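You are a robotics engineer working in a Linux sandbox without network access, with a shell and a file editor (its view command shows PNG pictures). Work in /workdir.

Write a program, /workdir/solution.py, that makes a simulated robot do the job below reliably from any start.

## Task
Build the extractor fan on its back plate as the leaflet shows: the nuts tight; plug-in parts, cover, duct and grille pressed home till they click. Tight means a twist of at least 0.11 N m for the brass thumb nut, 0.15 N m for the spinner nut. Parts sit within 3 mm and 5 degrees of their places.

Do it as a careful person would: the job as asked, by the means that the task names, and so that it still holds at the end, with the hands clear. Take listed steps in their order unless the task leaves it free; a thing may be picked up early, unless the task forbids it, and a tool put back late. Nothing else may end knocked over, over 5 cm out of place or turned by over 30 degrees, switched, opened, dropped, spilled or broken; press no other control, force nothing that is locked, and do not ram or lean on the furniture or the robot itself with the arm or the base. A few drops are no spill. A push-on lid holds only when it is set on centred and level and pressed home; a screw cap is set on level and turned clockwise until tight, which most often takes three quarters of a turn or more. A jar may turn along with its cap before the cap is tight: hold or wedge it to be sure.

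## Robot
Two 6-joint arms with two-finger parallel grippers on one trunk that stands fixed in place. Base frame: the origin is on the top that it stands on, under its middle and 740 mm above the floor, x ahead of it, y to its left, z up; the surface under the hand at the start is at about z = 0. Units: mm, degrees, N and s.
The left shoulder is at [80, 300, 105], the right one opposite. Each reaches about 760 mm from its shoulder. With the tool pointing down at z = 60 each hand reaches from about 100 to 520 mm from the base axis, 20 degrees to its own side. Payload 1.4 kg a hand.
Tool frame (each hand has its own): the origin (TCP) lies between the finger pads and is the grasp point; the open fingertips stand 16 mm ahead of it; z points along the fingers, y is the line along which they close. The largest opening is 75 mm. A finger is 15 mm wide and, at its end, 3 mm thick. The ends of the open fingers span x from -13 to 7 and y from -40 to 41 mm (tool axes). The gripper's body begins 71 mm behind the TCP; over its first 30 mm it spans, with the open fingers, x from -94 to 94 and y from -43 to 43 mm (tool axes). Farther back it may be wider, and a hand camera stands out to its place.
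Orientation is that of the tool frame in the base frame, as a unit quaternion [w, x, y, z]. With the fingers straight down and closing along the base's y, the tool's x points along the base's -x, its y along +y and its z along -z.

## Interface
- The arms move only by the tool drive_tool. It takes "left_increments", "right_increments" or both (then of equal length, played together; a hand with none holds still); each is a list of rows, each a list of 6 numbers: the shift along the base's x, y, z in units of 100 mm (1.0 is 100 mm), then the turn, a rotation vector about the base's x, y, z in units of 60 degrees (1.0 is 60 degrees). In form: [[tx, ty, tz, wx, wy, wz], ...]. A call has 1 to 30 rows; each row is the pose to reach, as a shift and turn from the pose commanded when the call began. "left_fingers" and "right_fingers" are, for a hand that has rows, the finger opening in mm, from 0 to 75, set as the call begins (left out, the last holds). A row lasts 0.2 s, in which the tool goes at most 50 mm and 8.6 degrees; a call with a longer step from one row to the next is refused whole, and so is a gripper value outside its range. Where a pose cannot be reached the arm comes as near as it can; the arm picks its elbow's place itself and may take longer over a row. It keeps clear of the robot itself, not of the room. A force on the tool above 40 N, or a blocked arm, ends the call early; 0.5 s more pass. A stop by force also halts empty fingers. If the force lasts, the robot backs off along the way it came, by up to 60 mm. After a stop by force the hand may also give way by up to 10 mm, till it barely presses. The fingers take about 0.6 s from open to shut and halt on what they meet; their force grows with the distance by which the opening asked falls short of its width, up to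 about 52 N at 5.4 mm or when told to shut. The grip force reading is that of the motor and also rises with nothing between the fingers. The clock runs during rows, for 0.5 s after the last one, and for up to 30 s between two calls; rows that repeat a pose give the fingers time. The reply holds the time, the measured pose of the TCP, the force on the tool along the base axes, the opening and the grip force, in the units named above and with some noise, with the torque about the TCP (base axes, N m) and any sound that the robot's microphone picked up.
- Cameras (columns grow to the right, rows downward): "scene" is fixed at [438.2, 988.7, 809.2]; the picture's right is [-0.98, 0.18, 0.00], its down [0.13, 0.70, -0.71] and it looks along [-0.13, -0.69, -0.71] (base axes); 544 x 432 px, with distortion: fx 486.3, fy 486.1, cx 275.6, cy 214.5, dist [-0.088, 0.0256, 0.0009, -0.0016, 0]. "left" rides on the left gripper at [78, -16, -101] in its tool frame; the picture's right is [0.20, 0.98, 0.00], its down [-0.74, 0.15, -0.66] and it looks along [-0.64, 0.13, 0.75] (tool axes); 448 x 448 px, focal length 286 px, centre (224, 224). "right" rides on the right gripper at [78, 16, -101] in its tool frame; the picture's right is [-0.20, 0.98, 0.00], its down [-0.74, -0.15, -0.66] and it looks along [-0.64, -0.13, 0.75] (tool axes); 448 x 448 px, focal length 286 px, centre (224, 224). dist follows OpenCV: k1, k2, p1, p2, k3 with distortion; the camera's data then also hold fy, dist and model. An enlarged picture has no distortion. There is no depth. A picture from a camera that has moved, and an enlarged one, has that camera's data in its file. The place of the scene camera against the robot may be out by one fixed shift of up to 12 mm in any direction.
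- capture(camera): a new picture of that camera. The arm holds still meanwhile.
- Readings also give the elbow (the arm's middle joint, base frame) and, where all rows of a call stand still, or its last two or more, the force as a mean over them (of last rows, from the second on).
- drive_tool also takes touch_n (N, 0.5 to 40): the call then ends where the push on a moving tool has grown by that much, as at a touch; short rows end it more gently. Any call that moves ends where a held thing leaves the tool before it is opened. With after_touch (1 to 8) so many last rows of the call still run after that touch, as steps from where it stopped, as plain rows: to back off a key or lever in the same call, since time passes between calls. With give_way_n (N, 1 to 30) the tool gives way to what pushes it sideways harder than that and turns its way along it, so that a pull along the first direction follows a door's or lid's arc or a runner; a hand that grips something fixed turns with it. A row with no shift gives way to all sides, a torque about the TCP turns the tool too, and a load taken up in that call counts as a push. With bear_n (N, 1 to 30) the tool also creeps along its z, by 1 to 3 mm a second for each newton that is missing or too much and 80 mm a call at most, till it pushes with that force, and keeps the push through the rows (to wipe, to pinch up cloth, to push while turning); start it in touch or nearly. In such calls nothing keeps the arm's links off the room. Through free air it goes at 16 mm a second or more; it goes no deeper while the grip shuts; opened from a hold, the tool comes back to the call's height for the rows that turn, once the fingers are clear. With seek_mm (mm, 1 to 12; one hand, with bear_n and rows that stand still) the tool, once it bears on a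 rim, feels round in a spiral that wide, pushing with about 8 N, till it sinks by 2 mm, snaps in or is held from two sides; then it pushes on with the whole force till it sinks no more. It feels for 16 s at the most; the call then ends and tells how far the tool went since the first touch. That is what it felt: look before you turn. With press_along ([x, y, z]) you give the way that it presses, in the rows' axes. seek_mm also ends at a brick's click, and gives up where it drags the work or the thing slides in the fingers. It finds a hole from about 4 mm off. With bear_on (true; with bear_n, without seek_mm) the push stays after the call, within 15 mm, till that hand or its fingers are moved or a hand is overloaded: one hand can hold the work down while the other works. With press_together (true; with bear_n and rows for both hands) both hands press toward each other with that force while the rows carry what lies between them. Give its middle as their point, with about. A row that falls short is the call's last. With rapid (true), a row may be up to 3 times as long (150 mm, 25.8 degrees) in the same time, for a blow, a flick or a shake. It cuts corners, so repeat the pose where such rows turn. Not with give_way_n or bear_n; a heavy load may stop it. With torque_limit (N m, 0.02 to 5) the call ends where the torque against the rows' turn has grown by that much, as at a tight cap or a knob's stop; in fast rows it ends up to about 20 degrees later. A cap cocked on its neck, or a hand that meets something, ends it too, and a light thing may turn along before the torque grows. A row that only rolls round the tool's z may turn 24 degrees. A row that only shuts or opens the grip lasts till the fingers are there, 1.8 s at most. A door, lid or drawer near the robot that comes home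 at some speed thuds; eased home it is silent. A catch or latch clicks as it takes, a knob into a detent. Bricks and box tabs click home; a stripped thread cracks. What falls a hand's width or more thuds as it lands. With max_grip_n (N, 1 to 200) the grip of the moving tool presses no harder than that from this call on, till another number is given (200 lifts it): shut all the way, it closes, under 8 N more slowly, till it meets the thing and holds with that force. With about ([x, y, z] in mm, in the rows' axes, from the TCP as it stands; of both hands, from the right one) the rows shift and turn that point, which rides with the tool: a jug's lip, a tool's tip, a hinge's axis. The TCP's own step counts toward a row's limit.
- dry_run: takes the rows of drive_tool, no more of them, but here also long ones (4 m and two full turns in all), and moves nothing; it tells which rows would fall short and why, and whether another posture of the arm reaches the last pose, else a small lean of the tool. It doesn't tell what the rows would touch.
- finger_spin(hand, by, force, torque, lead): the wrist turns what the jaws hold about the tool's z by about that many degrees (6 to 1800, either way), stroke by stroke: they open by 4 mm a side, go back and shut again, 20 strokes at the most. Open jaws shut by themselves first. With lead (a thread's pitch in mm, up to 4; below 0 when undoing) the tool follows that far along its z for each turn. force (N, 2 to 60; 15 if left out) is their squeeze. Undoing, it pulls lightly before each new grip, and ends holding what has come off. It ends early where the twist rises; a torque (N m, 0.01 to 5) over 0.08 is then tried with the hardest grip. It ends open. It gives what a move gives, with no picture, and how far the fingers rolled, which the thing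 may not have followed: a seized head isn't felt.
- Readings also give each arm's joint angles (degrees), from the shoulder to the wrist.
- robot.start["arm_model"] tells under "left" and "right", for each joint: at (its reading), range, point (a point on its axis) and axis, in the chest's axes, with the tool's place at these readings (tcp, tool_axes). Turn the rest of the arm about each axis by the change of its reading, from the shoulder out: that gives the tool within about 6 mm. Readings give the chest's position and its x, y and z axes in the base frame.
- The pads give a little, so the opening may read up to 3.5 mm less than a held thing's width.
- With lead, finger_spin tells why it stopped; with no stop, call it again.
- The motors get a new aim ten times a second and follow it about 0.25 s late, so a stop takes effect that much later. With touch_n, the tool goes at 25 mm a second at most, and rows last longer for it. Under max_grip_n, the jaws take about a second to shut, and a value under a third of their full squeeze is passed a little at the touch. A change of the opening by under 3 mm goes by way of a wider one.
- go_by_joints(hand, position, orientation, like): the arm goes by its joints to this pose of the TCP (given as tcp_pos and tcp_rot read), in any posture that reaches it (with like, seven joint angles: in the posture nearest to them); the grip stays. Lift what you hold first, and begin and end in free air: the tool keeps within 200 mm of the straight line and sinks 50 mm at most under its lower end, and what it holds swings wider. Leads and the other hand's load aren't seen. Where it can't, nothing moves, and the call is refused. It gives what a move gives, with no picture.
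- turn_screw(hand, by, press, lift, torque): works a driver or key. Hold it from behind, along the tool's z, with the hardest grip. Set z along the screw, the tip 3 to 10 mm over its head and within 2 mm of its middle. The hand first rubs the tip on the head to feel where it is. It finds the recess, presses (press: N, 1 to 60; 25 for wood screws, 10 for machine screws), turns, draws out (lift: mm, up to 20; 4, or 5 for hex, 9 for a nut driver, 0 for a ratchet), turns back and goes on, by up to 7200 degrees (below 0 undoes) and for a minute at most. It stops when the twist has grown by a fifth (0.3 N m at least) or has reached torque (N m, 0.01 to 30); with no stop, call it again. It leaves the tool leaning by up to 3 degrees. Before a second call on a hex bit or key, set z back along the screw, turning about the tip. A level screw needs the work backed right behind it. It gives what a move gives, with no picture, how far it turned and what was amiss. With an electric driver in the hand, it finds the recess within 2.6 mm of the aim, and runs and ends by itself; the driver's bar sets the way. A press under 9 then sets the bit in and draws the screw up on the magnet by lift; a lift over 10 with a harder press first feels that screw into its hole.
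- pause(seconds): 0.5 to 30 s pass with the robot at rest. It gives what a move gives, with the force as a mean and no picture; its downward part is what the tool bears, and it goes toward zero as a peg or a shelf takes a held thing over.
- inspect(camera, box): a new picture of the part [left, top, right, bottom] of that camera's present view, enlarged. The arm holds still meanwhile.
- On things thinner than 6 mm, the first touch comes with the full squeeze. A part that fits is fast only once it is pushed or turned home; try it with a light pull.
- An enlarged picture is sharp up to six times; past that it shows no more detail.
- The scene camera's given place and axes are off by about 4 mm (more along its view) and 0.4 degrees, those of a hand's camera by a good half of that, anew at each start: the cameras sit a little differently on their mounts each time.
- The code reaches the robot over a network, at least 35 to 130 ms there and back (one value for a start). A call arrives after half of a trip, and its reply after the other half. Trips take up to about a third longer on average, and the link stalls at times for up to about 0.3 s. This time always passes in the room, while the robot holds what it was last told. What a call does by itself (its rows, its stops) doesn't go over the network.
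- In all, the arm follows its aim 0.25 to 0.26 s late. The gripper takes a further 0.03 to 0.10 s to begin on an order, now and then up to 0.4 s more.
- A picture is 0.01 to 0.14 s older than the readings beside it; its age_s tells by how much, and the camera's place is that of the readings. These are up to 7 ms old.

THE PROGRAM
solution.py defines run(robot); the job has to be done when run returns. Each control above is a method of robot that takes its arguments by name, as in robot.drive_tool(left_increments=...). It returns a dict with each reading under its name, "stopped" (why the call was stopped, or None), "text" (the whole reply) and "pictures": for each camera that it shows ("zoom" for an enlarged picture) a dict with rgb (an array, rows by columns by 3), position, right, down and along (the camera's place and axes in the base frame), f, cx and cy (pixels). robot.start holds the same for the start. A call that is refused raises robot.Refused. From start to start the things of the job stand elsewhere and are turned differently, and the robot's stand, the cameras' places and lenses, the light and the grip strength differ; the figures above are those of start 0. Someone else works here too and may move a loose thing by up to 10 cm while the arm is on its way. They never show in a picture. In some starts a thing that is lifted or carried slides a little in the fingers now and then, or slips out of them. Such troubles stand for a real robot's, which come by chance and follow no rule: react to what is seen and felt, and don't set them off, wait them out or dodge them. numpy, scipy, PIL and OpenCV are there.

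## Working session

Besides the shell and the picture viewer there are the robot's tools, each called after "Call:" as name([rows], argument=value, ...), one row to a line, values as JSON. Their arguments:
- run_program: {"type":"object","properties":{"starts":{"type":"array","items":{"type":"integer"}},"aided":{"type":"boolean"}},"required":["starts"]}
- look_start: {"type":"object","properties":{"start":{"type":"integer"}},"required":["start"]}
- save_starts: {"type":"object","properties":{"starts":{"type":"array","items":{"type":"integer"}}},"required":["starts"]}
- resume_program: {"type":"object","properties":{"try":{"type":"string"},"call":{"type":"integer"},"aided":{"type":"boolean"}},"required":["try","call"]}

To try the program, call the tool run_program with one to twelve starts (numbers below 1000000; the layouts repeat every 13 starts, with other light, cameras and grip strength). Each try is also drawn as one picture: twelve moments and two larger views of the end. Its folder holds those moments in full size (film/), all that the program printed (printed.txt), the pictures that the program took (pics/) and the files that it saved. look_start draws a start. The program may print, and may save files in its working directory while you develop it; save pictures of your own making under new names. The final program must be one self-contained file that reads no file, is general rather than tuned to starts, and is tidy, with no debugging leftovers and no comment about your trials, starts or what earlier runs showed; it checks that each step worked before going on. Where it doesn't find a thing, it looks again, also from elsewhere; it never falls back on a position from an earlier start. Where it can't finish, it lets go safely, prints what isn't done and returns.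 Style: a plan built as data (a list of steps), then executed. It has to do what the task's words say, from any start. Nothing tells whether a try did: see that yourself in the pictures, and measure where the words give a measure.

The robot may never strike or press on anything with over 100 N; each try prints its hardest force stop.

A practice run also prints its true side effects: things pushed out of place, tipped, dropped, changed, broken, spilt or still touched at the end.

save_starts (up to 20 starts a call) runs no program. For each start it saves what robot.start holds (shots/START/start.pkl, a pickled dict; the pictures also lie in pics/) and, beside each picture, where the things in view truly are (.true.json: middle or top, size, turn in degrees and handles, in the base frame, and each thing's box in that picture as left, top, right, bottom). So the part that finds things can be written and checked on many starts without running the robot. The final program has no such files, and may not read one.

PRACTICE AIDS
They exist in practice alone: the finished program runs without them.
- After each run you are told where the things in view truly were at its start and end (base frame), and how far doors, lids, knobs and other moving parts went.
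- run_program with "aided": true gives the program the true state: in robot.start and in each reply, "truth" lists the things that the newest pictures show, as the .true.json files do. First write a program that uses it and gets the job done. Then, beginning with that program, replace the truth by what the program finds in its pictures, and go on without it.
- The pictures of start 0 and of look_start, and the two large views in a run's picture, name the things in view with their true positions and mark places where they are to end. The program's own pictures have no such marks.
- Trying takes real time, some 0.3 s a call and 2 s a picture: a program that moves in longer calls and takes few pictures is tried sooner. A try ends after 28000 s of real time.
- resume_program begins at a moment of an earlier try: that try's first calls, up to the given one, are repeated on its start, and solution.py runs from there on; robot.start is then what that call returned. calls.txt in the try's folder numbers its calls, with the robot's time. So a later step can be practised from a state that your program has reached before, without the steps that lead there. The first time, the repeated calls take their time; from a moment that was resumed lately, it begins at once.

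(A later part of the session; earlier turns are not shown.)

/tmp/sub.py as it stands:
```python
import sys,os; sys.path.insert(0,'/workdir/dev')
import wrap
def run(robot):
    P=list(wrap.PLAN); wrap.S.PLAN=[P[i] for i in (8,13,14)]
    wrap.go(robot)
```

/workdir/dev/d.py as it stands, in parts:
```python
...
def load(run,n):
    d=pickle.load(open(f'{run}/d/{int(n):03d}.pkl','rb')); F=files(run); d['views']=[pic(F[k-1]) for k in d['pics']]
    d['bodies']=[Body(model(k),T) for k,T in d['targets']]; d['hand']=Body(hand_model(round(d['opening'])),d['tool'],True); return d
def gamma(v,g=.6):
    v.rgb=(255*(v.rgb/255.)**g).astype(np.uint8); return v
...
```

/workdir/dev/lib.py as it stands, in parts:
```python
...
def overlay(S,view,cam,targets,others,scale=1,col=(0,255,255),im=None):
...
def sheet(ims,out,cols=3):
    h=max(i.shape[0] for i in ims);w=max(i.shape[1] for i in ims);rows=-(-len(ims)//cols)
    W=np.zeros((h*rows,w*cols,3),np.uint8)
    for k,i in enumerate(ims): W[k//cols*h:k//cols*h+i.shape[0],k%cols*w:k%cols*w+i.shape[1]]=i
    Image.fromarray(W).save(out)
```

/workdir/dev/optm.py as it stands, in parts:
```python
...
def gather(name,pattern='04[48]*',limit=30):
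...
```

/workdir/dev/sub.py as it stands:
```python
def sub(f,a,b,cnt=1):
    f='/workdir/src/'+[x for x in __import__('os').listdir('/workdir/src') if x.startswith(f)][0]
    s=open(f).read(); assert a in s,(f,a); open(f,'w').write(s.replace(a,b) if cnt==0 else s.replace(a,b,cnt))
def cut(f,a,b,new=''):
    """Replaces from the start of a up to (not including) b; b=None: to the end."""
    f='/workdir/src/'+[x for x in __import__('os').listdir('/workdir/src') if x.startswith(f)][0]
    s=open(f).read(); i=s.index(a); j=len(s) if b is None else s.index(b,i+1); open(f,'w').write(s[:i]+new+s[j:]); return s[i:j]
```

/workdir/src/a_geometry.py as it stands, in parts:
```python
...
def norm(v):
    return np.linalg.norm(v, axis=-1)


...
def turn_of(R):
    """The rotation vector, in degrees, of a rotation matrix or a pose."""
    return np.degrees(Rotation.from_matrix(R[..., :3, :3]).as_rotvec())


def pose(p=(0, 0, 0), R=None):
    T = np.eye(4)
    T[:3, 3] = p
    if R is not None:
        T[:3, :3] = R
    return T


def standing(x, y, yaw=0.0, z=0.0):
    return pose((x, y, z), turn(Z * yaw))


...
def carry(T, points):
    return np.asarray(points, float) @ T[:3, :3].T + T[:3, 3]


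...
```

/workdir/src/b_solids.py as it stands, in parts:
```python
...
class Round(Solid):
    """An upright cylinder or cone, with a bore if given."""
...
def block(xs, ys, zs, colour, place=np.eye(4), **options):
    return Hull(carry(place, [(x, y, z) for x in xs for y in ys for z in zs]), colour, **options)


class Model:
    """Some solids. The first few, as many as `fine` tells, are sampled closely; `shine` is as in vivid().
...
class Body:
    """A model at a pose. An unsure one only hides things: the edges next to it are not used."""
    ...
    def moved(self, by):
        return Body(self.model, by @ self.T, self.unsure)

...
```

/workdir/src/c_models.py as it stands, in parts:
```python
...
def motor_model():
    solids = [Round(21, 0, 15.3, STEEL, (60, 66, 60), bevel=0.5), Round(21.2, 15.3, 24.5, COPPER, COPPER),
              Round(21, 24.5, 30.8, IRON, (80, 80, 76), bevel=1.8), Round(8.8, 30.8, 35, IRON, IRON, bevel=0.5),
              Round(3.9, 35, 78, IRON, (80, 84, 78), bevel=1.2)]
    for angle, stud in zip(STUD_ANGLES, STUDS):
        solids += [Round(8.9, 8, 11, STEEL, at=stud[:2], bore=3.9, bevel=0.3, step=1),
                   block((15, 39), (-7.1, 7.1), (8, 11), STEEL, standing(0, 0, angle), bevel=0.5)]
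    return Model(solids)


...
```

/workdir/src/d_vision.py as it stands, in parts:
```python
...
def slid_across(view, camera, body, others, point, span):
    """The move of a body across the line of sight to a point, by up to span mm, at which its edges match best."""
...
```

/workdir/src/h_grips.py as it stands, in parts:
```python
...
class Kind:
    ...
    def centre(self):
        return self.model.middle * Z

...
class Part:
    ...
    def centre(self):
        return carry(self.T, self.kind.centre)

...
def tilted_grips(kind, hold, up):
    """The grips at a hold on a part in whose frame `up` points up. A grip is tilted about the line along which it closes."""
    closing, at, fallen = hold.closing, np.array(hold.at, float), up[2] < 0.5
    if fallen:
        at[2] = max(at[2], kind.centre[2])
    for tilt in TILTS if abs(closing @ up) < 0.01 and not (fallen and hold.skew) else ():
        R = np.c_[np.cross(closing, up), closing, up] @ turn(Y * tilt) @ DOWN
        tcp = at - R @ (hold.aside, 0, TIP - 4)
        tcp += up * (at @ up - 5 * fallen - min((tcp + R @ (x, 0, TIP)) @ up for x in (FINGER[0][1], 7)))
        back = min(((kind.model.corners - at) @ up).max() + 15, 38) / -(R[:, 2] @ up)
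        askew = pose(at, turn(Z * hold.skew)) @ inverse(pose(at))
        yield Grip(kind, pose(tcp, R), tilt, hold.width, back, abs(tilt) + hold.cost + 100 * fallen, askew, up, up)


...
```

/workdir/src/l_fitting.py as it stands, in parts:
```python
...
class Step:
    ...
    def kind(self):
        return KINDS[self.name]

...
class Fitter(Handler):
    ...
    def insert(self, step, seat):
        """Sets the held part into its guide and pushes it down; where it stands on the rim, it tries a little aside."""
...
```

View /tmp/d.png

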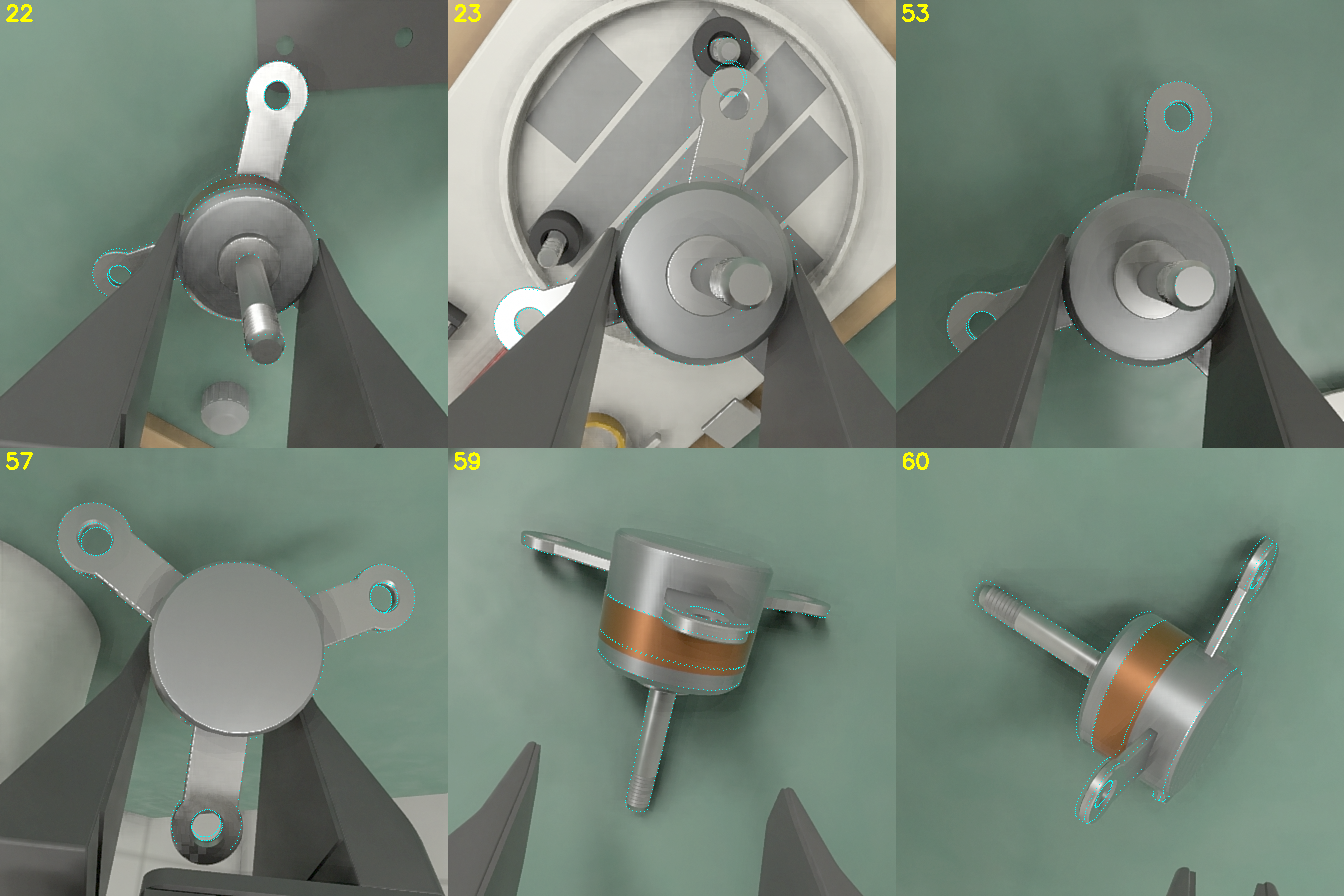

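```bash
cd /workdir && cat dev/optm.py; python - <<'E'
import sys; sys.path.insert(0,'/workdir/dev')
from xlib import *
import d as D
ims=[]
for n in (56,59,60):
    d=D.load('/workdir/runs/050_start54',n); v=d['views'][-1]
    im=lib.overlay(S,D.gamma(v),d['cam'],d['bodies'],[d['hand']],2); ims.append(cv2.resize(im,(800,800)))
lib.sheet(ims,'/tmp/d.png',2)
E
sed -n 1,36p src/c_models.py
```

```text
import sys; sys.path.insert(0,'/workdir/dev')
from xlib import *
import d as D, glob, re
def gather(name,pattern='04[48]*',limit=30):
    data=[]; k=KINDS[name]
    for lg in sorted(glob.glob(f'/workdir/runs/{pattern}/log.txt')):
        run=os.path.dirname(lg)
        if 'start39' in run: continue
        for l in open(lg):
            if 'loose '+name in l and re.search(r'd(\d+)\s*$',l) and float(re.search(r' m (\S+)',l).group(1))>.45:
                data.append((run,int(re.search(r'd(\d+)\s*$',l).group(1))))
    out=[]
    for run,n in data[::len(data)//limit+1]:
        d=D.load(run,n); T=d['targets'][0][1]; c=Part(k,T).centre; v=d['views'][-1]; cam=d['cam']; px=v.project(carry(inverse(cam),c))
        R=levelled(T[:3,:3],T[2,:3].round()); h=Part(k,k.resting(R,Z)).centre[2]
        out.append((v,cam,d['hand'],k.resting(R,v.spot(cam,px,h)),k))
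    return out
def score(data,model,verbose=False):
    ms=[];rs=[]
    for v,cam,hand,T,k in data:
        body=Body(model,T); body=body.moved(slid_across(v,cam,body,[hand],body.middle,5))
        r=fit([v],cam,[body],[hand],pose(body.middle),[5,5,3,.3,.3,6 if k.period or abs(T[2,2])<.5 else .01],[3,2,1.2,.8]); ms.append(r.match); rs.append(carry(r.move@body.T,k.centre)[2]-carry(T,k.centre)[2])
    if verbose: print(np.round(ms,2),np.round(rs,1))
    return np.mean(ms),np.mean(rs),np.std(rs)
def optimise(name,mk,p,st,target=-.3):
    data=gather(name); print(name,len(data),np.round(score(data,MODELS[name]),2))
    def val(p):
        m,r,s=score(data,mk(**p)); return m-.02*(r-target)**2-.05*s
    best=val(p)
    for it in range(3):
        was=best
        for k in st:
            for s in(1,-1):
                while True:
                    q=dict(p); q[k]=round(q[k]+s*st[k],2)
                    if q[k]<0: break
                    m=val(q)
                    if m>best+.004: best,p=m,q
                    else: break
        if best==was: break
    print(p,np.round(score(data,mk(**p),1),2),flush=True)


# ---------------------------------------------------------------------------------------------- models

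TABLE, WHITE, WOOD, VENT = (58, 82, 68), (170, 168, 158), (135, 95, 55), (98, 98, 96)
RED, YELLOW, BLACK, BLUE = (135, 38, 35), (160, 118, 28), (30, 30, 30), (40, 70, 115)
BRASS, OLIVE, COPPER = (150, 115, 45), (66, 64, 24), (75, 42, 18)
STEEL, IRON, GREY = (92, 92, 90), (58, 58, 56), (115, 115, 112)

# The plate's frame lies on the table under the middle of the duct ring, with x toward the sockets.
DECK = 18.0
STUD_ANGLES = (90.0, 210.0, 330.0)
STUDS = 44 * heading(np.array(STUD_ANGLES))
STUD_TOP, RING_TOP, SOCKET_TOP, SOCKET_X = DECK + 25, DECK + 6, DECK + 6.3, 96.0


def plate_model():
    solids = [block((-92, 142), (-88, 88), (0, 12), WOOD, bevel=2, step=5),
              block((-73, 123), (-73, 73), (12, DECK), WHITE, bevel=2, step=5),
              Round(58.9, DECK, RING_TOP - 0.3, WHITE, bore=55.1, bevel=0.4),
              Round(12.3, DECK, SOCKET_TOP - 0.3, YELLOW, at=(SOCKET_X, 40), bore=9.45, bevel=0.3, step=2)]
    for k, half in zip(range(-2, 3), (16.0, 44.35, 53.0, 44.35, 16.0)):
        solids.append(block((-half, half), 21.04 * k + np.array([-9.3, 9.3]), (DECK - 1, DECK + 0.1), VENT,
                            side=VENT, step=3))
    solids += [Round(3, DECK, STUD_TOP, STEEL, at=stud[:2], bevel=1.5) for stud in STUDS]
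    for sign in (-1, 1):
        for y, a, b, colour in ((0, 14.5, 8.5, RED), (-40, 10.5, 9.5, BLACK)):
            for xs, ys in (((sign * a, sign * (a + 2.75)), (-b - 2.75, b + 2.75)),
                           ((-a, a), (sign * b, sign * (b + 2.75)))):
                solids.append(block(xs, ys, (DECK, SOCKET_TOP), colour, standing(SOCKET_X, y), bevel=0.5, step=2))
        solids.append(block((SOCKET_X - 18.5, SOCKET_X + 18.5), (sign * 56.5, sign * 59.5), (DECK, DECK + 4.6), WHITE,
                            bevel=0.5))
        solids += [block((x - 10, x + 10), (sign * 69, sign * 85.2), (12, DECK + 1.8), STEEL, bevel=0.8) for x in (-58, 55)]
    return Model(solids)
```

View /tmp/d.png

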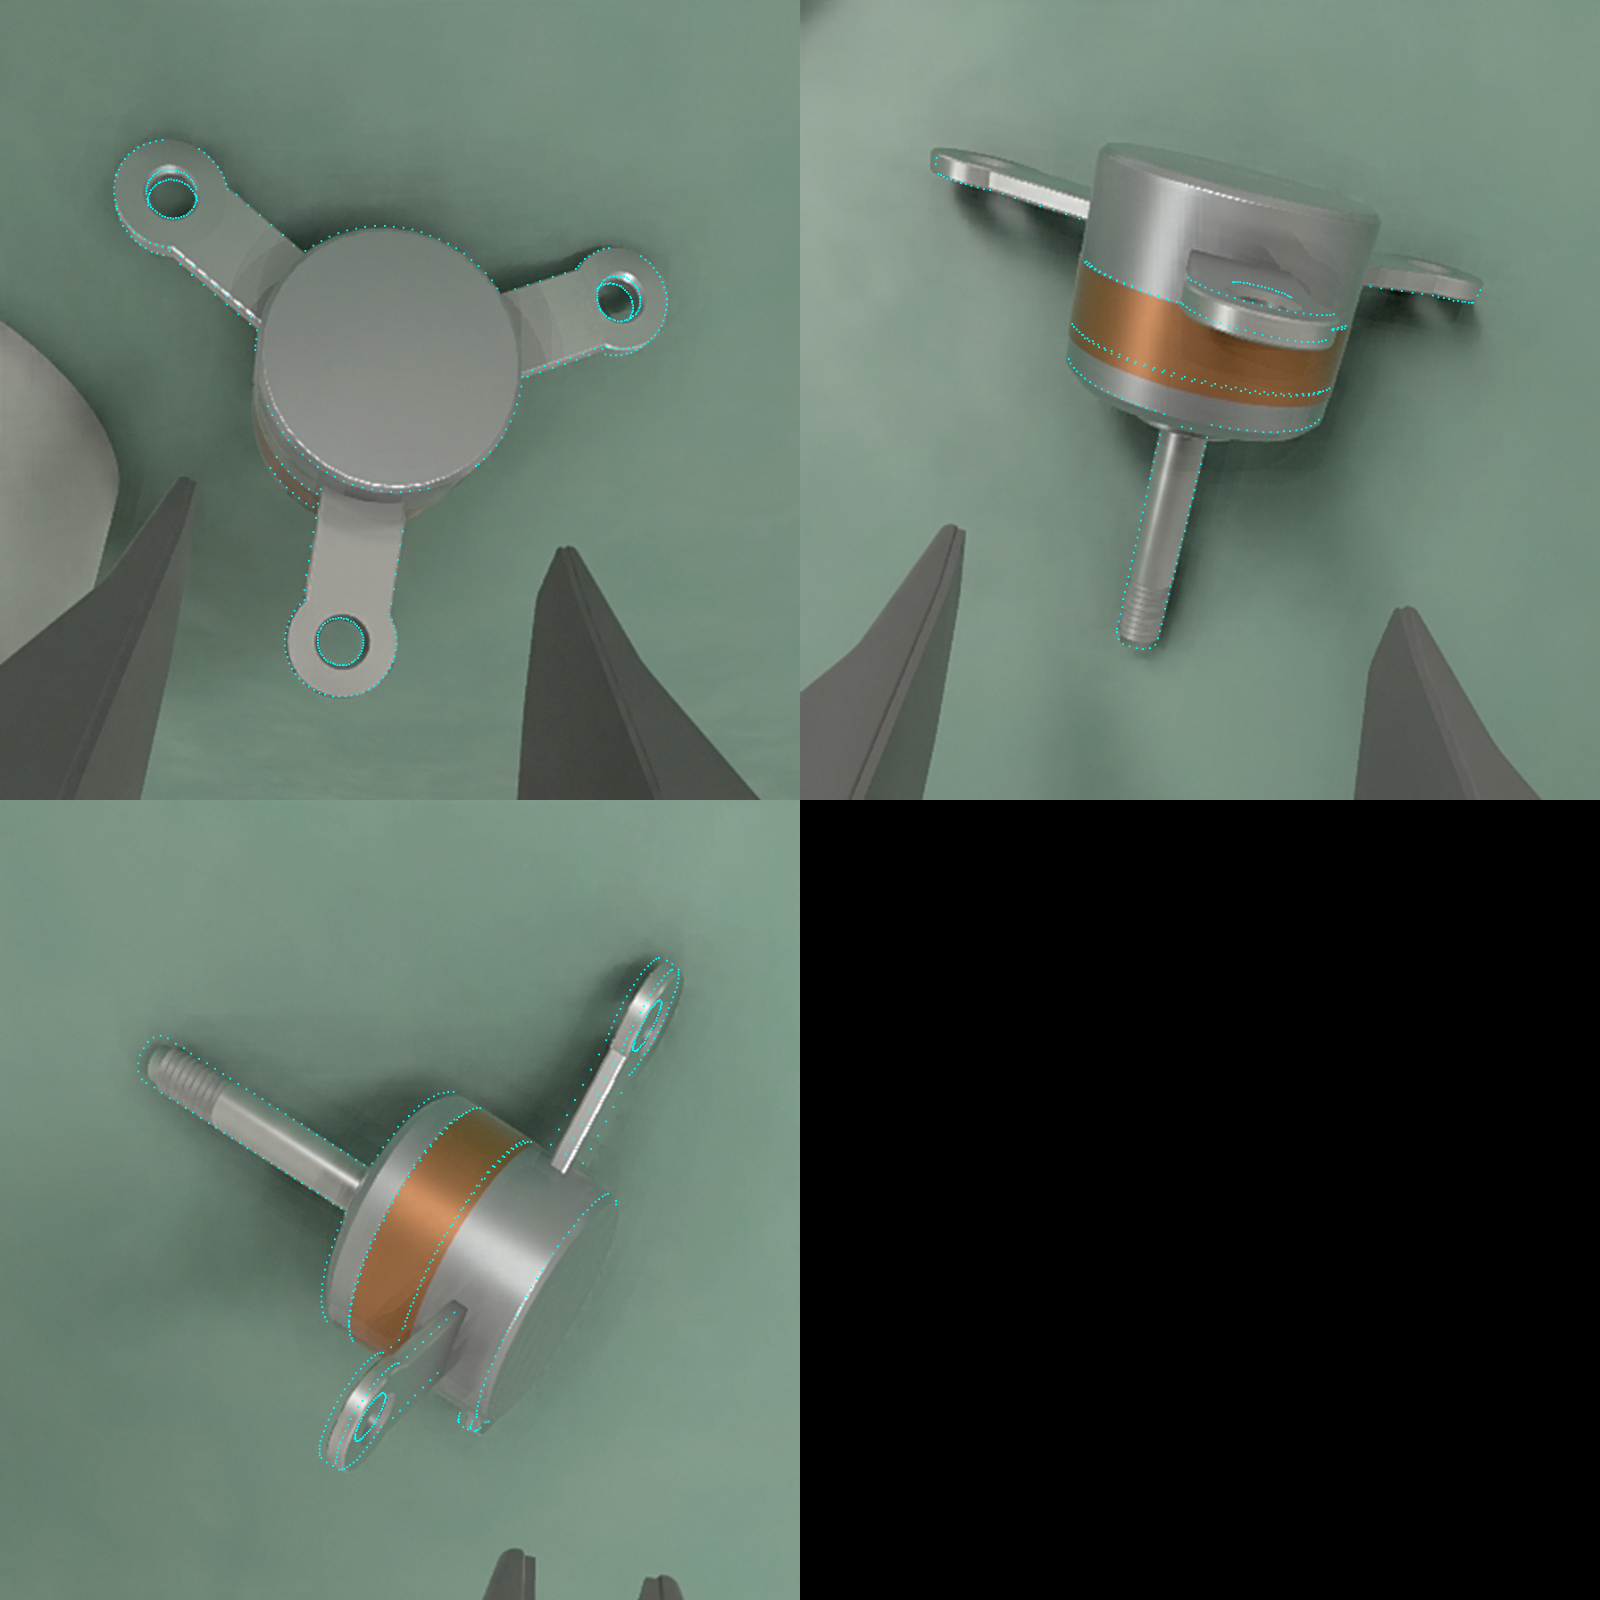

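```bash
cd /workdir && grep -H "loose motor" runs/04[5-9]*/log.txt runs/050*/log.txt | grep -v "up \[0. 0. 1.\]" | cut -c1-200 | head -30; sed -n 1,190p src/b_solids.py | grep -n "class \|def " 
```

```text
runs/050_start54/log.txt:  650    loose motor m 0.63 479 moved [ 0.3 -2.8  0.   0.   0.  -0.3] rise -2.8 up [ 0.   0.9 -0.4] d056
runs/050_start54/log.txt:  703    loose motor m 0.45 340 moved [-0.9  3.8  0.   0.   0.   0. ] rise -2.9 up [ 0.   0.9 -0.4] d059
runs/050_start54/log.txt:  734    loose motor m 0.37 545 moved [ 0.  -0.4  0.   0.   0.  -2.2] rise 0.0 up [ 0.   0.9 -0.4] d060
runs/050_start54/log.txt: 1164    loose motor m 0.71 326 moved [-0.3 -1.1  0.   0.   0.   0.6] rise -1.5 up [ 0.   0.9 -0.4] d061
runs/050_start54/log.txt: 1193    loose motor m 0.19 704 moved [-7.7  0.   0.   0.   0.   5.9] rise -1.3 up [ 0.   0.9 -0.4] d062
runs/050_start58/log.txt:  547    loose motor m 0.07 628 moved [  8.5  30.5  32.8 113.6 -29.9  47.3] rise -1.7 up [ 0.   0.9 -0.4] d032
5:def tone(rgb):
10:class Solid:
13:    def __init__(self, colour, side, bevel, edges, corners, traced):
17:    def outline(self, eye):
21:class Hull(Solid):
24:    def __init__(self, points, colour, side=None, bevel=0.0, step=2.5, traced=True):
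42:    def hit(self, eye, rays):
51:    def distance(self, points):
55:class Round(Solid):
58:    def __init__(self, radius, z0, z1, colour, side=None, at=(0, 0), top_radius=None, bore=0.0, bevel=0.0,
72:    def radius_at(self, z):
75:    def outline(self, eye):
92:    def hit(self, eye, rays):
97:        def inside(radius, flare):
117:    def distance(self, points):
123:def block(xs, ys, zs, colour, place=np.eye(4), **options):
127:class Model:
133:    def __init__(self, solids, fine=0, shine=0.6, veil=()):
140:    def distance(self, points):
144:    def cloud(self):
157:class Body:
163:    def moved(self, by):
167:    def middle(self):
171:def cast(bodies, eye, rays):
```

```bash
cd /workdir && sed -n 1,135p src/b_solids.py
```

```text
# ---------------------------------------------------------------------------------------------- solids

def tone(rgb):
    """Colours on a log scale, where light, exposure and colour cast drop out of differences."""
    return np.log(np.asarray(rgb, np.float32) + 8.0)


class Solid:
    """A piece of a model: `edges` holds points on its edges, their directions and the two faces' normals."""

    def __init__(self, colour, side, bevel, edges, corners, traced):
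        self.tones = np.array([tone(colour), tone(np.multiply(colour, 0.72) if side is None else side)])
        self.bevel, self.edges, self.corners, self.traced = bevel, edges, corners, traced

    def outline(self, eye):
        return self.edges


class Hull(Solid):
    """The convex hull of some points."""

    def __init__(self, points, colour, side=None, bevel=0.0, step=2.5, traced=True):
        points = np.asarray(points, float)
        hull = ConvexHull(points)
        _, first = np.unique(hull.equations.round(6) + 0.0, axis=0, return_index=True)
        self.planes = hull.equations[first]
        found = {}
        for i, triangle in enumerate(hull.simplices):
            for k, j in enumerate(hull.neighbors[i]):
                normals = hull.equations[[i, j], :3]
                if normals[0] @ normals[1] < 0.999:
                    found[tuple(sorted(np.delete(triangle, k)))] = normals
        rows = []
        for (i, j), normals in sorted(found.items()):
            a, b = points[i], points[j]
            n = int((norm(b - a) - 2 * bevel) / step + 0.37)
            rows += [[a + (b - a) * (k + 1) / (n + 1), unit(b - a), *normals] for k in range(n)]
        super().__init__(colour, side, bevel, np.array(rows).reshape(-1, 4, 3), points, traced)

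    def hit(self, eye, rays):
        """How far along each ray the solid begins, and the upward part of its normal there."""
        slope = rays @ self.planes[:, :3].T
        t = -(self.planes[:, :3] @ eye + self.planes[:, 3]) / np.where(abs(slope) < 1e-9, 1e-9, slope)
        entries = np.where(slope <= -1e-9, t, -np.inf)
        face = entries.argmax(1)
        near, far = entries.max(1), np.where(slope > -1e-9, t, np.inf).min(1)
        return np.where((near < far) & (near > 0), near, np.inf), self.planes[face, :3]

    def distance(self, points):
        return (points @ self.planes[:, :3].T + self.planes[:, 3]).max(-1)


class Round(Solid):
    """An upright cylinder or cone, with a bore if given."""

    def __init__(self, radius, z0, z1, colour, side=None, at=(0, 0), top_radius=None, bore=0.0, bevel=0.0,
                 step=1.5, traced=True):
        self.at, self.z0, self.z1, self.bore, self.step = np.array([*at, 0.0]), z0, z1, bore, step
        self.radius = radius
        self.flare = 0.0 if top_radius is None else (top_radius - radius) / (z1 - z0)
        out = heading(np.linspace(0, 360, int(np.clip(6.3 * radius / step, 16, 90)), endpoint=False))
        wall = unit(out - self.flare * Z)
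        rims = [(self.radius_at(z0), z0, -Z, wall), (self.radius_at(z1), z1, Z, wall)]
        if bore:
            rims += [(bore, z0, -Z, -out), (bore, z1, Z, -out)]
        edges = np.concatenate([np.stack([self.at + r * out + z * Z, np.cross(Z, out), 0 * out + face, other], 1)
                                for r, z, face, other in rims])
        super().__init__(colour, side, bevel, edges, edges[::2, 0], traced)

    def radius_at(self, z):
        return self.radius + self.flare * (z - self.z0)

    def outline(self, eye):
        """The rims, and the two lines along which the wall turns away from the eye."""
        to_eye = eye - self.at
        share = self.radius_at(eye[2]) / max(norm(to_eye[:2]), 1e-6)
        count = int((self.z1 - self.z0 - 2 * self.bevel) / self.step)
        if abs(share) >= 1 or count < 1:
            return self.edges
        z = np.linspace(self.z0, self.z1, count + 2)[1:-1, None]
        rows = [self.edges]
        for sign in (-1, 1):
            out = heading(np.degrees(np.arctan2(to_eye[1], to_eye[0]) + sign * np.arccos(share)))
            wall, along = unit(out - self.flare * Z), unit(Z + self.flare * out)
            lean = 0.02 * np.cross(wall, along)
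            rows.append(np.stack(np.broadcast_arrays(self.at + self.radius_at(z) * out + z * Z, along,
                                                     wall + lean, wall - lean), 1))
        return np.concatenate(rows)

    def hit(self, eye, rays):
        o = eye - self.at
        dz = np.where(abs(rays[:, 2]) < 1e-9, 1e-9, rays[:, 2])
        ends = np.sort(np.array([self.z0 - o[2], self.z1 - o[2]])[:, None] / dz, 0)

        def inside(radius, flare):
            a = rays[:, 0] ** 2 + rays[:, 1] ** 2 - (flare * dz) ** 2
            a = np.where(abs(a) < 1e-12, 1e-12, a)
            b = rays[:, :2] @ o[:2] - radius * flare * dz
            square = b * b - a * (o[:2] @ o[:2] - radius ** 2)
            root = np.sqrt(np.maximum(square, 0)) / abs(a)
            low, high = -b / a - root, -b / a + root
            widening = flare * dz > 0
            return (np.where(a > 0, np.where(square > 0, low, np.inf), np.where(widening, high, -np.inf)),
                    np.where(a > 0, high, np.where(widening, np.inf, low)))

        low, high = inside(self.radius_at(o[2]), self.flare)
        near, far = np.maximum(low, ends[0]), np.minimum(high, ends[1])
        normal = np.where((ends[0] >= low)[:, None], -np.sign(dz)[:, None] * Z, unit(X - self.flare * Z))
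        if self.bore:
            low, high = inside(self.bore, 0.0)
            hollow = (low < near) & (near < high)
            near, normal = np.where(hollow, high, near), np.where(hollow[:, None], X, normal)
        return np.where((near < far) & (near > 0), near, np.inf), normal

    def distance(self, points):
        r, z = norm(points[..., :2] - self.at[:2]), points[..., 2]
        outside = np.maximum((r - self.radius_at(z)) / np.hypot(1, self.flare), self.bore - r if self.bore else -r - 99)
        return np.maximum(outside, np.maximum(self.z0 - z, z - self.z1))


def block(xs, ys, zs, colour, place=np.eye(4), **options):
    return Hull(carry(place, [(x, y, z) for x in xs for y in ys for z in zs]), colour, **options)


class Model:
    """Some solids. The first few, as many as `fine` tells, are sampled closely; `shine` is as in vivid().

    The solids of the `veil` close the gaps through which an unsure body lets nothing be seen clearly.
    """

    def __init__(self, solids, fine=0, shine=0.6, veil=()):
        self.solids, self.fine, self.shine, self.veil = solids, fine, shine, list(veil)
        self.corners = np.concatenate([s.corners for s in solids])
```

```bash
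cd /workdir && cat > /tmp/om.py <<'E'
import sys; sys.path.insert(0,'/workdir/dev')
from optm import *
k=KINDS['motor']
data=[(v,c,h,T) for v,c,h,T,_ in gather('motor','05*',14) if T[2,2]>.9]
up=len(data)
for n in (56,57,59,60,61):
    d=D.load('/workdir/runs/050_start54',n); data.append((d['views'][-1],d['cam'],d['hand'],d['targets'][0][1]))
def mk(z0,z1,top,tb,bb,col,cr,sh,l0,l1,r,br,lw,er):
    solids = [Round(r, 0, z0, STEEL, (60, 66, 60), bevel=bb), Round(br, z0, z1, COPPER, COPPER),
              Round(r, z1, top, IRON, (80, 80, 76), bevel=tb), Round(cr, top, col, IRON, IRON, bevel=0.5),
              Round(3.9, col, sh, IRON, (80, 84, 78), bevel=1.2)]
    for angle, stud in zip(STUD_ANGLES, STUDS):
        solids += [Round(er, l0, l1, STEEL, at=stud[:2], bore=3.9, bevel=0.3, step=1),
                   block((15, 39), (-lw, lw), (l0, l1), STEEL, standing(0, 0, angle), bevel=0.5)]
    return Model(solids)
def sc(model,tilt=1.5,verbose=False):
    ms=[];rs=[];ts=[]
    for v,cam,hand,T in data:
        body=Body(model,T); body=body.moved(slid_across(v,cam,body,[hand],body.middle,5))
        r=fit([v],cam,[body],[hand],pose(body.middle),[5,5,3,tilt,tilt,6],[3,2,1.2,.8]); ms.append(r.match); rs.append(carry(r.move@body.T,k.centre)[2]-carry(T,k.centre)[2]); ts.append(norm(turn_of(r.move)[:2]))
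    if verbose: print(np.round(ms,2),np.round(rs,1),np.round(ts,1),flush=True)
    return np.mean(ms[:up])+np.mean(ms[up:])-.02*(np.mean(rs[:up])+.5)**2
p=dict(z0=15.3,z1=24.5,top=30.8,tb=1.8,bb=.5,col=35,cr=8.8,sh=78,l0=8,l1=11,r=21,br=21.2,lw=7.1,er=8.9)
st=dict(z0=.5,z1=.5,top=.5,tb=.5,bb=.5,col=.5,cr=.3,sh=.7,l0=.4,l1=.4,r=.2,br=.2,lw=.2,er=.15)
sc(mk(**p),.3,1); best=sc(mk(**p),1.5,1)
for it in range(3):
    was=best
    for key in st:
        for s in(1,-1):
            while True:
                q=dict(p); q[key]=round(q[key]+s*st[key],2)
                if q[key]<0: break
                m=sc(mk(**q))
                if m>best+.004: best,p=m,q
                else: break
    print(p,best,flush=True)
    if best==was: break
sc(mk(**p),1.5,1); sc(mk(**p),.3,1)
E
timeout 560 python /tmp/om.py
```

```text
[0.65 0.66 0.69 0.69 0.5  0.56 0.62 0.63 0.52 0.38 0.36 0.7 ] [-1.5 -3.9 -2.2 -1.   0.4 -2.2 -0.6 -0.  -0.1  3.8  0.5 -0.1] [0.1 0.5 0.5 0.2 0.1 0.2 0.2 0.3 0.1 0.3 0.2 0.2]
[0.66 0.67 0.69 0.69 0.5  0.56 0.62 0.65 0.53 0.38 0.36 0.72] [-1.5 -3.8 -2.3 -1.   0.5 -2.2 -0.6 -0.6 -0.1  4.8  0.3 -0.3] [0.1 0.7 0.6 0.3 0.2 0.3 0.3 1.2 0.3 0.6 0.5 0.5]
{'z0': 15.8, 'z1': 24.5, 'top': 30.8, 'tb': 1.8, 'bb': 0.5, 'col': 35, 'cr': 8.8, 'sh': 77.3, 'l0': 8, 'l1': 10.6, 'r': 21, 'br': 21.4, 'lw': 7.1, 'er': 8.75} 1.1783380025104557
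{'z0': 15.8, 'z1': 24.5, 'top': 30.3, 'tb': 1.8, 'bb': 1.0, 'col': 35, 'cr': 8.8, 'sh': 77.3, 'l0': 8, 'l1': 10.2, 'r': 21, 'br': 21.4, 'lw': 7.1, 'er': 8.75} 1.1990311887966791
{'z0': 15.8, 'z1': 24.5, 'top': 30.3, 'tb': 1.8, 'bb': 1.0, 'col': 35, 'cr': 8.8, 'sh': 77.3, 'l0': 8, 'l1': 10.2, 'r': 21, 'br': 21.4, 'lw': 7.1, 'er': 8.75} 1.1990311887966791
[0.67 0.67 0.74 0.74 0.42 0.44 0.66 0.7  0.53 0.49 0.39 0.78] [-0.2 -2.7 -1.3 -0.1  2.  -1.1  0.8 -0.4 -0.2  0.1  0.5 -0. ] [0.3 0.9 1.  0.7 0.4 0.3 0.6 1.1 0.7 0.6 0.5 0.6]
[0.67 0.67 0.74 0.75 0.41 0.43 0.66 0.7  0.52 0.47 0.39 0.76] [-0.2 -2.7 -1.2  0.   2.5 -1.   0.8  0.1  0.   1.7  0.3  0.1] [0.2 0.7 0.6 0.5 0.3 0.2 0.4 0.3 0.2 0.1 0.3 0.1]
```

```bash
cd /workdir && cat > /tmp/om2.py <<'E'
exec(open('/tmp/om.py').read().split("p=dict(")[0].replace("gather('motor','05*',14)","[]"))
p=eval(sys.argv[1])
m=mk(**p); ims=[]
for i in (2,3):
    v,cam,hand,T=data[i]
    body=Body(m,T)
    r=fit([v],cam,[body],[hand],pose(body.middle),[5,5,5,3,3,6],[3,2,2,1.2,1.2,.8,.8]); print(r.match,gap(T,r.move@T).round(1))
    im=lib.overlay(S,D.gamma(v),cam,[body.moved(r.move)],[hand],2); ims.append(cv2.resize(im,(900,900)))
lib.sheet(ims,'/tmp/d.png',2)
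E
python /tmp/om2.py "{'z0': 15.8, 'z1': 24.5, 'top': 30.3, 'tb': 1.8, 'bb': 1.0, 'col': 35, 'cr': 8.8, 'sh': 77.3, 'l0': 8, 'l1': 10.8, 'r': 21, 'br': 21.4, 'lw': 7.1, 'er': 8.75}"
```

```text
0.3458673902690981 [ 0.8 -1.4  5.7  0.9 -1.2 -2.2]
0.3872399012209248 [-0.8  0.   0.9  0.9  0.2  1. ]
```

View /tmp/d.png

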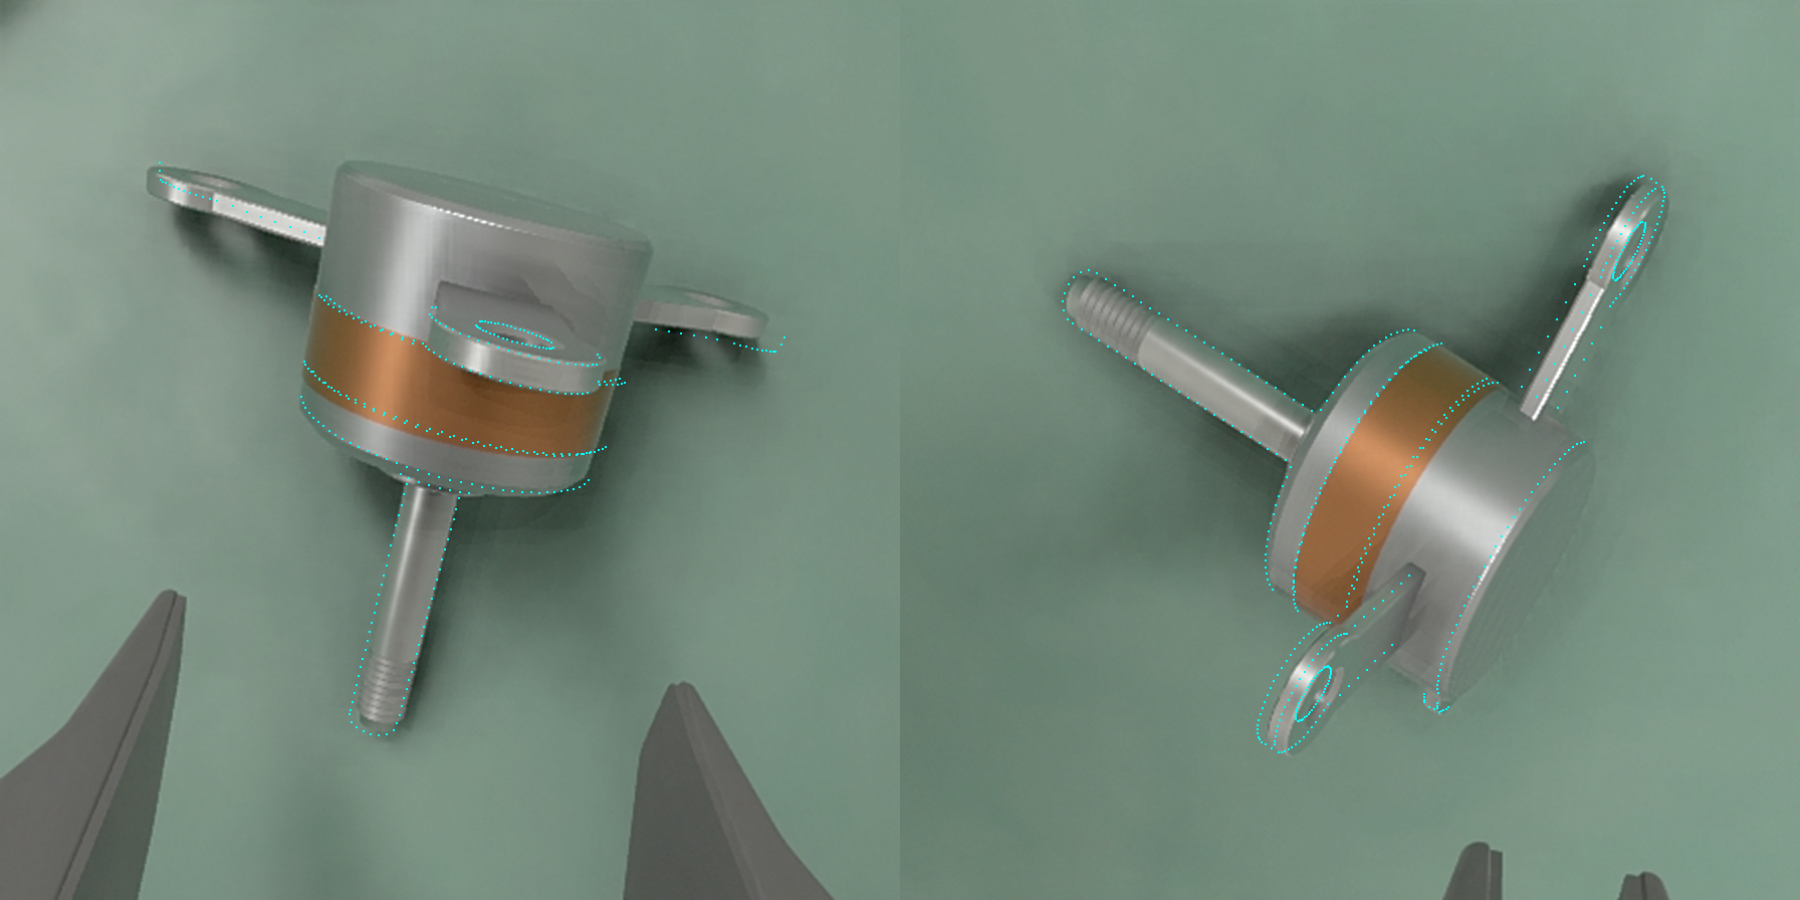

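```bash
cd /workdir && sed -i "s/^p=dict(z0=15.3.*/p=dict(z0=15.2,z1=25.6,top=31.5,tb=1.8,bb=1,col=35.5,cr=8.8,sh=78,l0=8,l1=11,r=21,br=21.1,lw=7.1,er=8.8)/" /tmp/om.py && timeout 560 python /tmp/om.py
```

```text
[0.6  0.58 0.63 0.65 0.42 0.45 0.57 0.67 0.51 0.57 0.47 0.72] [-1.2 -3.6 -2.2 -0.9  0.5 -2.  -0.2  0.1  0.   3.  -2.8 -0.1] [0.1 0.6 0.5 0.4 0.1 0.1 0.2 0.3 0.1 0.4 0.3 0.4]
[0.59 0.64 0.66 0.69 0.42 0.46 0.58 0.67 0.52 0.57 0.48 0.73] [-1.2 -3.7 -2.3 -1.1  0.7 -2.1 -0.2 -0.4 -0.1  3.2 -2.8 -0.5] [0.1 0.9 0.9 0.8 0.1 0.2 0.4 1.  0.4 0.5 1.1 1.2]
{'z0': 15.2, 'z1': 25.6, 'top': 31.5, 'tb': 0.8, 'bb': 1, 'col': 35.5, 'cr': 8.8, 'sh': 78, 'l0': 10.0, 'l1': 11, 'r': 21, 'br': 20.9, 'lw': 7.1, 'er': 8.8} 1.3331642844465483
{'z0': 15.2, 'z1': 25.6, 'top': 31.0, 'tb': 0.8, 'bb': 0.5, 'col': 35.5, 'cr': 8.8, 'sh': 78, 'l0': 10.0, 'l1': 11, 'r': 21, 'br': 21.1, 'lw': 7.1, 'er': 8.8} 1.3544642435965326
{'z0': 15.2, 'z1': 25.6, 'top': 31.0, 'tb': 0.8, 'bb': 0.5, 'col': 35.5, 'cr': 8.8, 'sh': 76.6, 'l0': 10.0, 'l1': 11, 'r': 21, 'br': 21.1, 'lw': 7.1, 'er': 8.8} 1.3631669157904343
[0.67 0.79 0.8  0.8  0.62 0.75 0.7  0.71 0.62 0.59 0.5  0.77] [-0.9 -3.5 -2.1 -0.9  0.9 -2.3  0.1  0.8  0.2  5.   4.3 -2.2] [0.1 0.6 0.7 0.4 0.1 0.3 0.2 0.9 1.7 0.6 1.8 1.3]
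[0.67 0.79 0.8  0.8  0.62 0.75 0.71 0.69 0.58 0.58 0.49 0.76] [-0.9 -3.5 -2.  -0.8  0.9 -2.3  0.1  1.2  0.8  4.7  3.8 -2. ] [0.1 0.4 0.6 0.3 0.1 0.1 0.1 0.1 0.4 0.5 0.6 0.5]
```

```bash
cd /workdir && cat > /tmp/om3.py <<'E'
exec(open('/tmp/om.py').read().split("p=dict(")[0].replace("gather('motor','05*',14)","gather('motor','0[45][048]*',30)"))
old=dict(z0=15.3,z1=24.5,top=30.8,tb=1.8,bb=.5,col=35,cr=8.8,sh=78,l0=8,l1=11,r=21,br=21.2,lw=7.1,er=8.9)
new=dict(old,z0=15.2,z1=25.6,top=31,tb=.8,col=35.5,br=21.1,er=8.8)
for name,p in (('old',old),('new',new),('tb1.3',dict(new,tb=1.3)),('z1 25',dict(new,z1=25.1)),('l0 8.6',dict(new,l0=8.6)),('l0 9',dict(new,l0=9)),('l',dict(new,l0=9,l1=11.5,z0=15.7,z1=26,top=31.5,col=36))):
    ms=[];rs=[];m=mk(**p)
    for v,cam,hand,T in data:
        body=Body(m,T); body=body.moved(slid_across(v,cam,body,[hand],body.middle,5))
        r=fit([v],cam,[body],[hand],pose(body.middle),[5,5,3,.3,.3,6],[3,2,1.2,.8]); ms.append(r.match); rs.append(carry(r.move@body.T,k.centre)[2]-carry(T,k.centre)[2])
    print(name,up,'%.3f %.2f rise %.1f sd %.1f'%(np.mean(ms[:up]),min(ms[:up]),np.mean(rs[:up]),np.std(rs[:up])),np.round(ms[up:],2),np.round(rs[up:],1),flush=True)
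E
timeout 560 python /tmp/om3.py
```

```text
old 25 0.621 0.50 rise -1.1 sd 1.1 [0.63 0.52 0.38 0.36 0.7 ] [-0.  -0.1  3.8  0.5 -0.1]
new 25 0.625 0.49 rise -1.1 sd 1.0 [0.67 0.52 0.58 0.42 0.68] [ 0.  -0.   4.6 -3.  -0.8]
tb1.3 25 0.608 0.41 rise -1.1 sd 1.0 [0.67 0.52 0.58 0.44 0.7 ] [ 0.  -0.   4.3 -3.1 -0.8]
z1 25 25 0.619 0.50 rise -1.0 sd 1.1 [0.66 0.52 0.47 0.36 0.66] [ 0.1 -0.   7.8 -1.8 -0.3]
l0 8.6 25 0.648 0.50 rise -1.2 sd 1.0 [0.63 0.5  0.6  0.55 0.65] [ 0.4  0.3  4.3 -0.9 -1.4]
l0 9 25 0.666 0.51 rise -1.2 sd 1.0 [0.64 0.52 0.63 0.55 0.68] [ 0.7  0.4  5.1  1.3 -1.6]
l 25 0.640 0.49 rise -1.6 sd 1.1 [0.61 0.48 0.6  0.5  0.65] [ 0.5  0.4  5.3 -0.7 -2.1]
```

```bash
cd /workdir && python - <<'E'
import sys; sys.path.insert(0,'dev')
from sub import *
cut('c_','    solids = [Round(21, 0, 15.3','    return Model(solids)','''    solids = [Round(21, 0, 15.2, STEEL, (60, 66, 60), bevel=0.7), Round(21.1, 15.2, 25.6, COPPER, COPPER),
              Round(21, 25.6, 31, IRON, (80, 80, 76), bevel=0.8), Round(8.8, 31, 35.5, IRON, IRON, bevel=0.5),
              Round(3.9, 35.5, 78, IRON, (80, 84, 78), bevel=1.2)]
    for angle, stud in zip(STUD_ANGLES, STUDS):
        solids += [Round(8.8, 8.6, 11, STEEL, at=stud[:2], bore=3.9, bevel=0.3, step=1),
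                   block((15, 39), (-7.1, 7.1), (8.6, 11), STEEL, standing(0, 0, angle), bevel=0.5)]
''')
sub('h_','at[2] = max(at[2], kind.centre[2])','at[2] = max(at[2], min(kind.centre[2], 15))')
E
awk '$1>=727 && $1<1200' runs/050_start54/log.txt | grep "look\|notice\|loose" | cut -c1-150 | head -70; ls dev; cat runs/050_start54/pics/$(ls runs/050_start54/pics | grep left.json | tail -1)
```

```text
  734     look left pic 103 [313. 348. 237.]
  734    loose motor m 0.37 545 moved [ 0.  -0.4  0.   0.   0.  -2.2] rise 0.0 up [ 0.   0.9 -0.4] d060
  751     look left pic 105 [188. 414. 239.]
  759     look left pic 106 [507. 382. 296.]
  767     look right pic 107 [ 133. -477.  259.]
  778     look left pic 108 [310. 415. 237.]
  789     look left pic 109 [113. 388. 240.]
  803     look right pic 110 [ 337. -450.  245.]
  819     look right pic 111 [ 504. -130.  248.]
  826     look left pic 112 [402. 414. 228.]
  837     look right pic 113 [203.  26. 236.]
  847     look right pic 114 [ 253. -324.  257.]
  854     look left pic 115 [493. 114. 324.]
  864     look right pic 116 [ 181. -146.  254.]
  872     look left pic 117 [176. 414. 254.]
  888     look left pic 118 [498. 345. 229.]
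  897     look right pic 119 [234.  54. 241.]
  903     look right pic 120 [361.  67. 243.]
  915     look left pic 121 [315. 521. 239.]
  930     look right pic 122 [ 54.  32. 233.]
  939     look right pic 123 [220.  -7. 230.]
  949     look right pic 124 [ 94.  71. 240.]
  955     look right pic 125 [100. 132. 258.]
  963     look right pic 126 [ 50. -85. 245.]
  977     look right pic 127 [ 183. -466.  270.]
  988 TROUBLE Trouble('the right arm was stopped: stopped in row 22 (right hand): the arm was blocked; the commanded pose is now the measured one') ['
  999     look right pic 128 [ 368. -433.  299.]
 1012     look right pic 129 [ 240. -487.  259.]
 1028     look left pic 130 [449. 129. 282.]
 1043     look left pic 131 [112.  73. 287.]
 1052     look right pic 132 [ 338. -451.  249.]
 1070     look left pic 133 [285. 379. 239.]
 1078     look left pic 134 [532. 260. 232.]
 1086     look left pic 135 [206.  94. 248.]
 1107     look left pic 136 [187. 447. 349.]
 1114     look left pic 137 [553. 230. 259.]
 1128     look right pic 138 [ 358. -430.  269.]
 1149     look left pic 139 [116. -22. 285.]
 1156     look left pic 140 [252. 287. 250.]
 1164     look left pic 141 [297. 639. 248.]
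 1164     notice pic 141 + motor(456,401|0.36)up[ 0.   0.9 -0.4] -
 1164    loose motor m 0.71 326 moved [-0.3 -1.1  0.   0.   0.   0.6] rise -1.5 up [ 0.   0.9 -0.4] d061
 1193    loose motor m 0.19 704 moved [-7.7  0.   0.   0.   0.   5.9] rise -1.3 up [ 0.   0.9 -0.4] d062
 1193     look left pic 144 [495. 200.  85.]
 1193     notice pic 144 + - motor(456,400|0.29)up[ 0.   0.9 -0.4]
__pycache__
build.py
cam.py
d.py
dimfit.py
e1.py
exp1.py
exp2.py
feas.py
feas2.py
g1.py
g2.py
hyp.py
ins.py
kin.py
lags.txt
lib.py
maps.py
mock.py
optm.py
parts_par.py
plan_test.py
plate_par.py
plates.json
s1.py
s2.py
s3.py
s4.py
s5.py
sub.py
t1.py
t10.py
t11.py
t12.py
t13.py
t14.py
t15.py
t16.py
t17.py
t18.py
t19.py
t2.py
t20.py
t21.py
t22.py
t23.py
t24.py
t25.py
t26.py
t27.py
t3.py
t4.py
t5.py
t6.py
t7.py
t8.py
t9.py
u1.py
u2.py
u3.py
u4.py
wrap.py
xlib.py
xlib_old.py
{"position": [493.5, 194.7, 86.9], "right": [-0.9557, -0.2304, -0.1831], "down": [-0.1978, 0.0419, 0.9793], "along": [-0.218, 0.9722, -0.0857], "f": 285.5, "cx": 224.0, "cy": 224.0, "age_s": 0.041}
```

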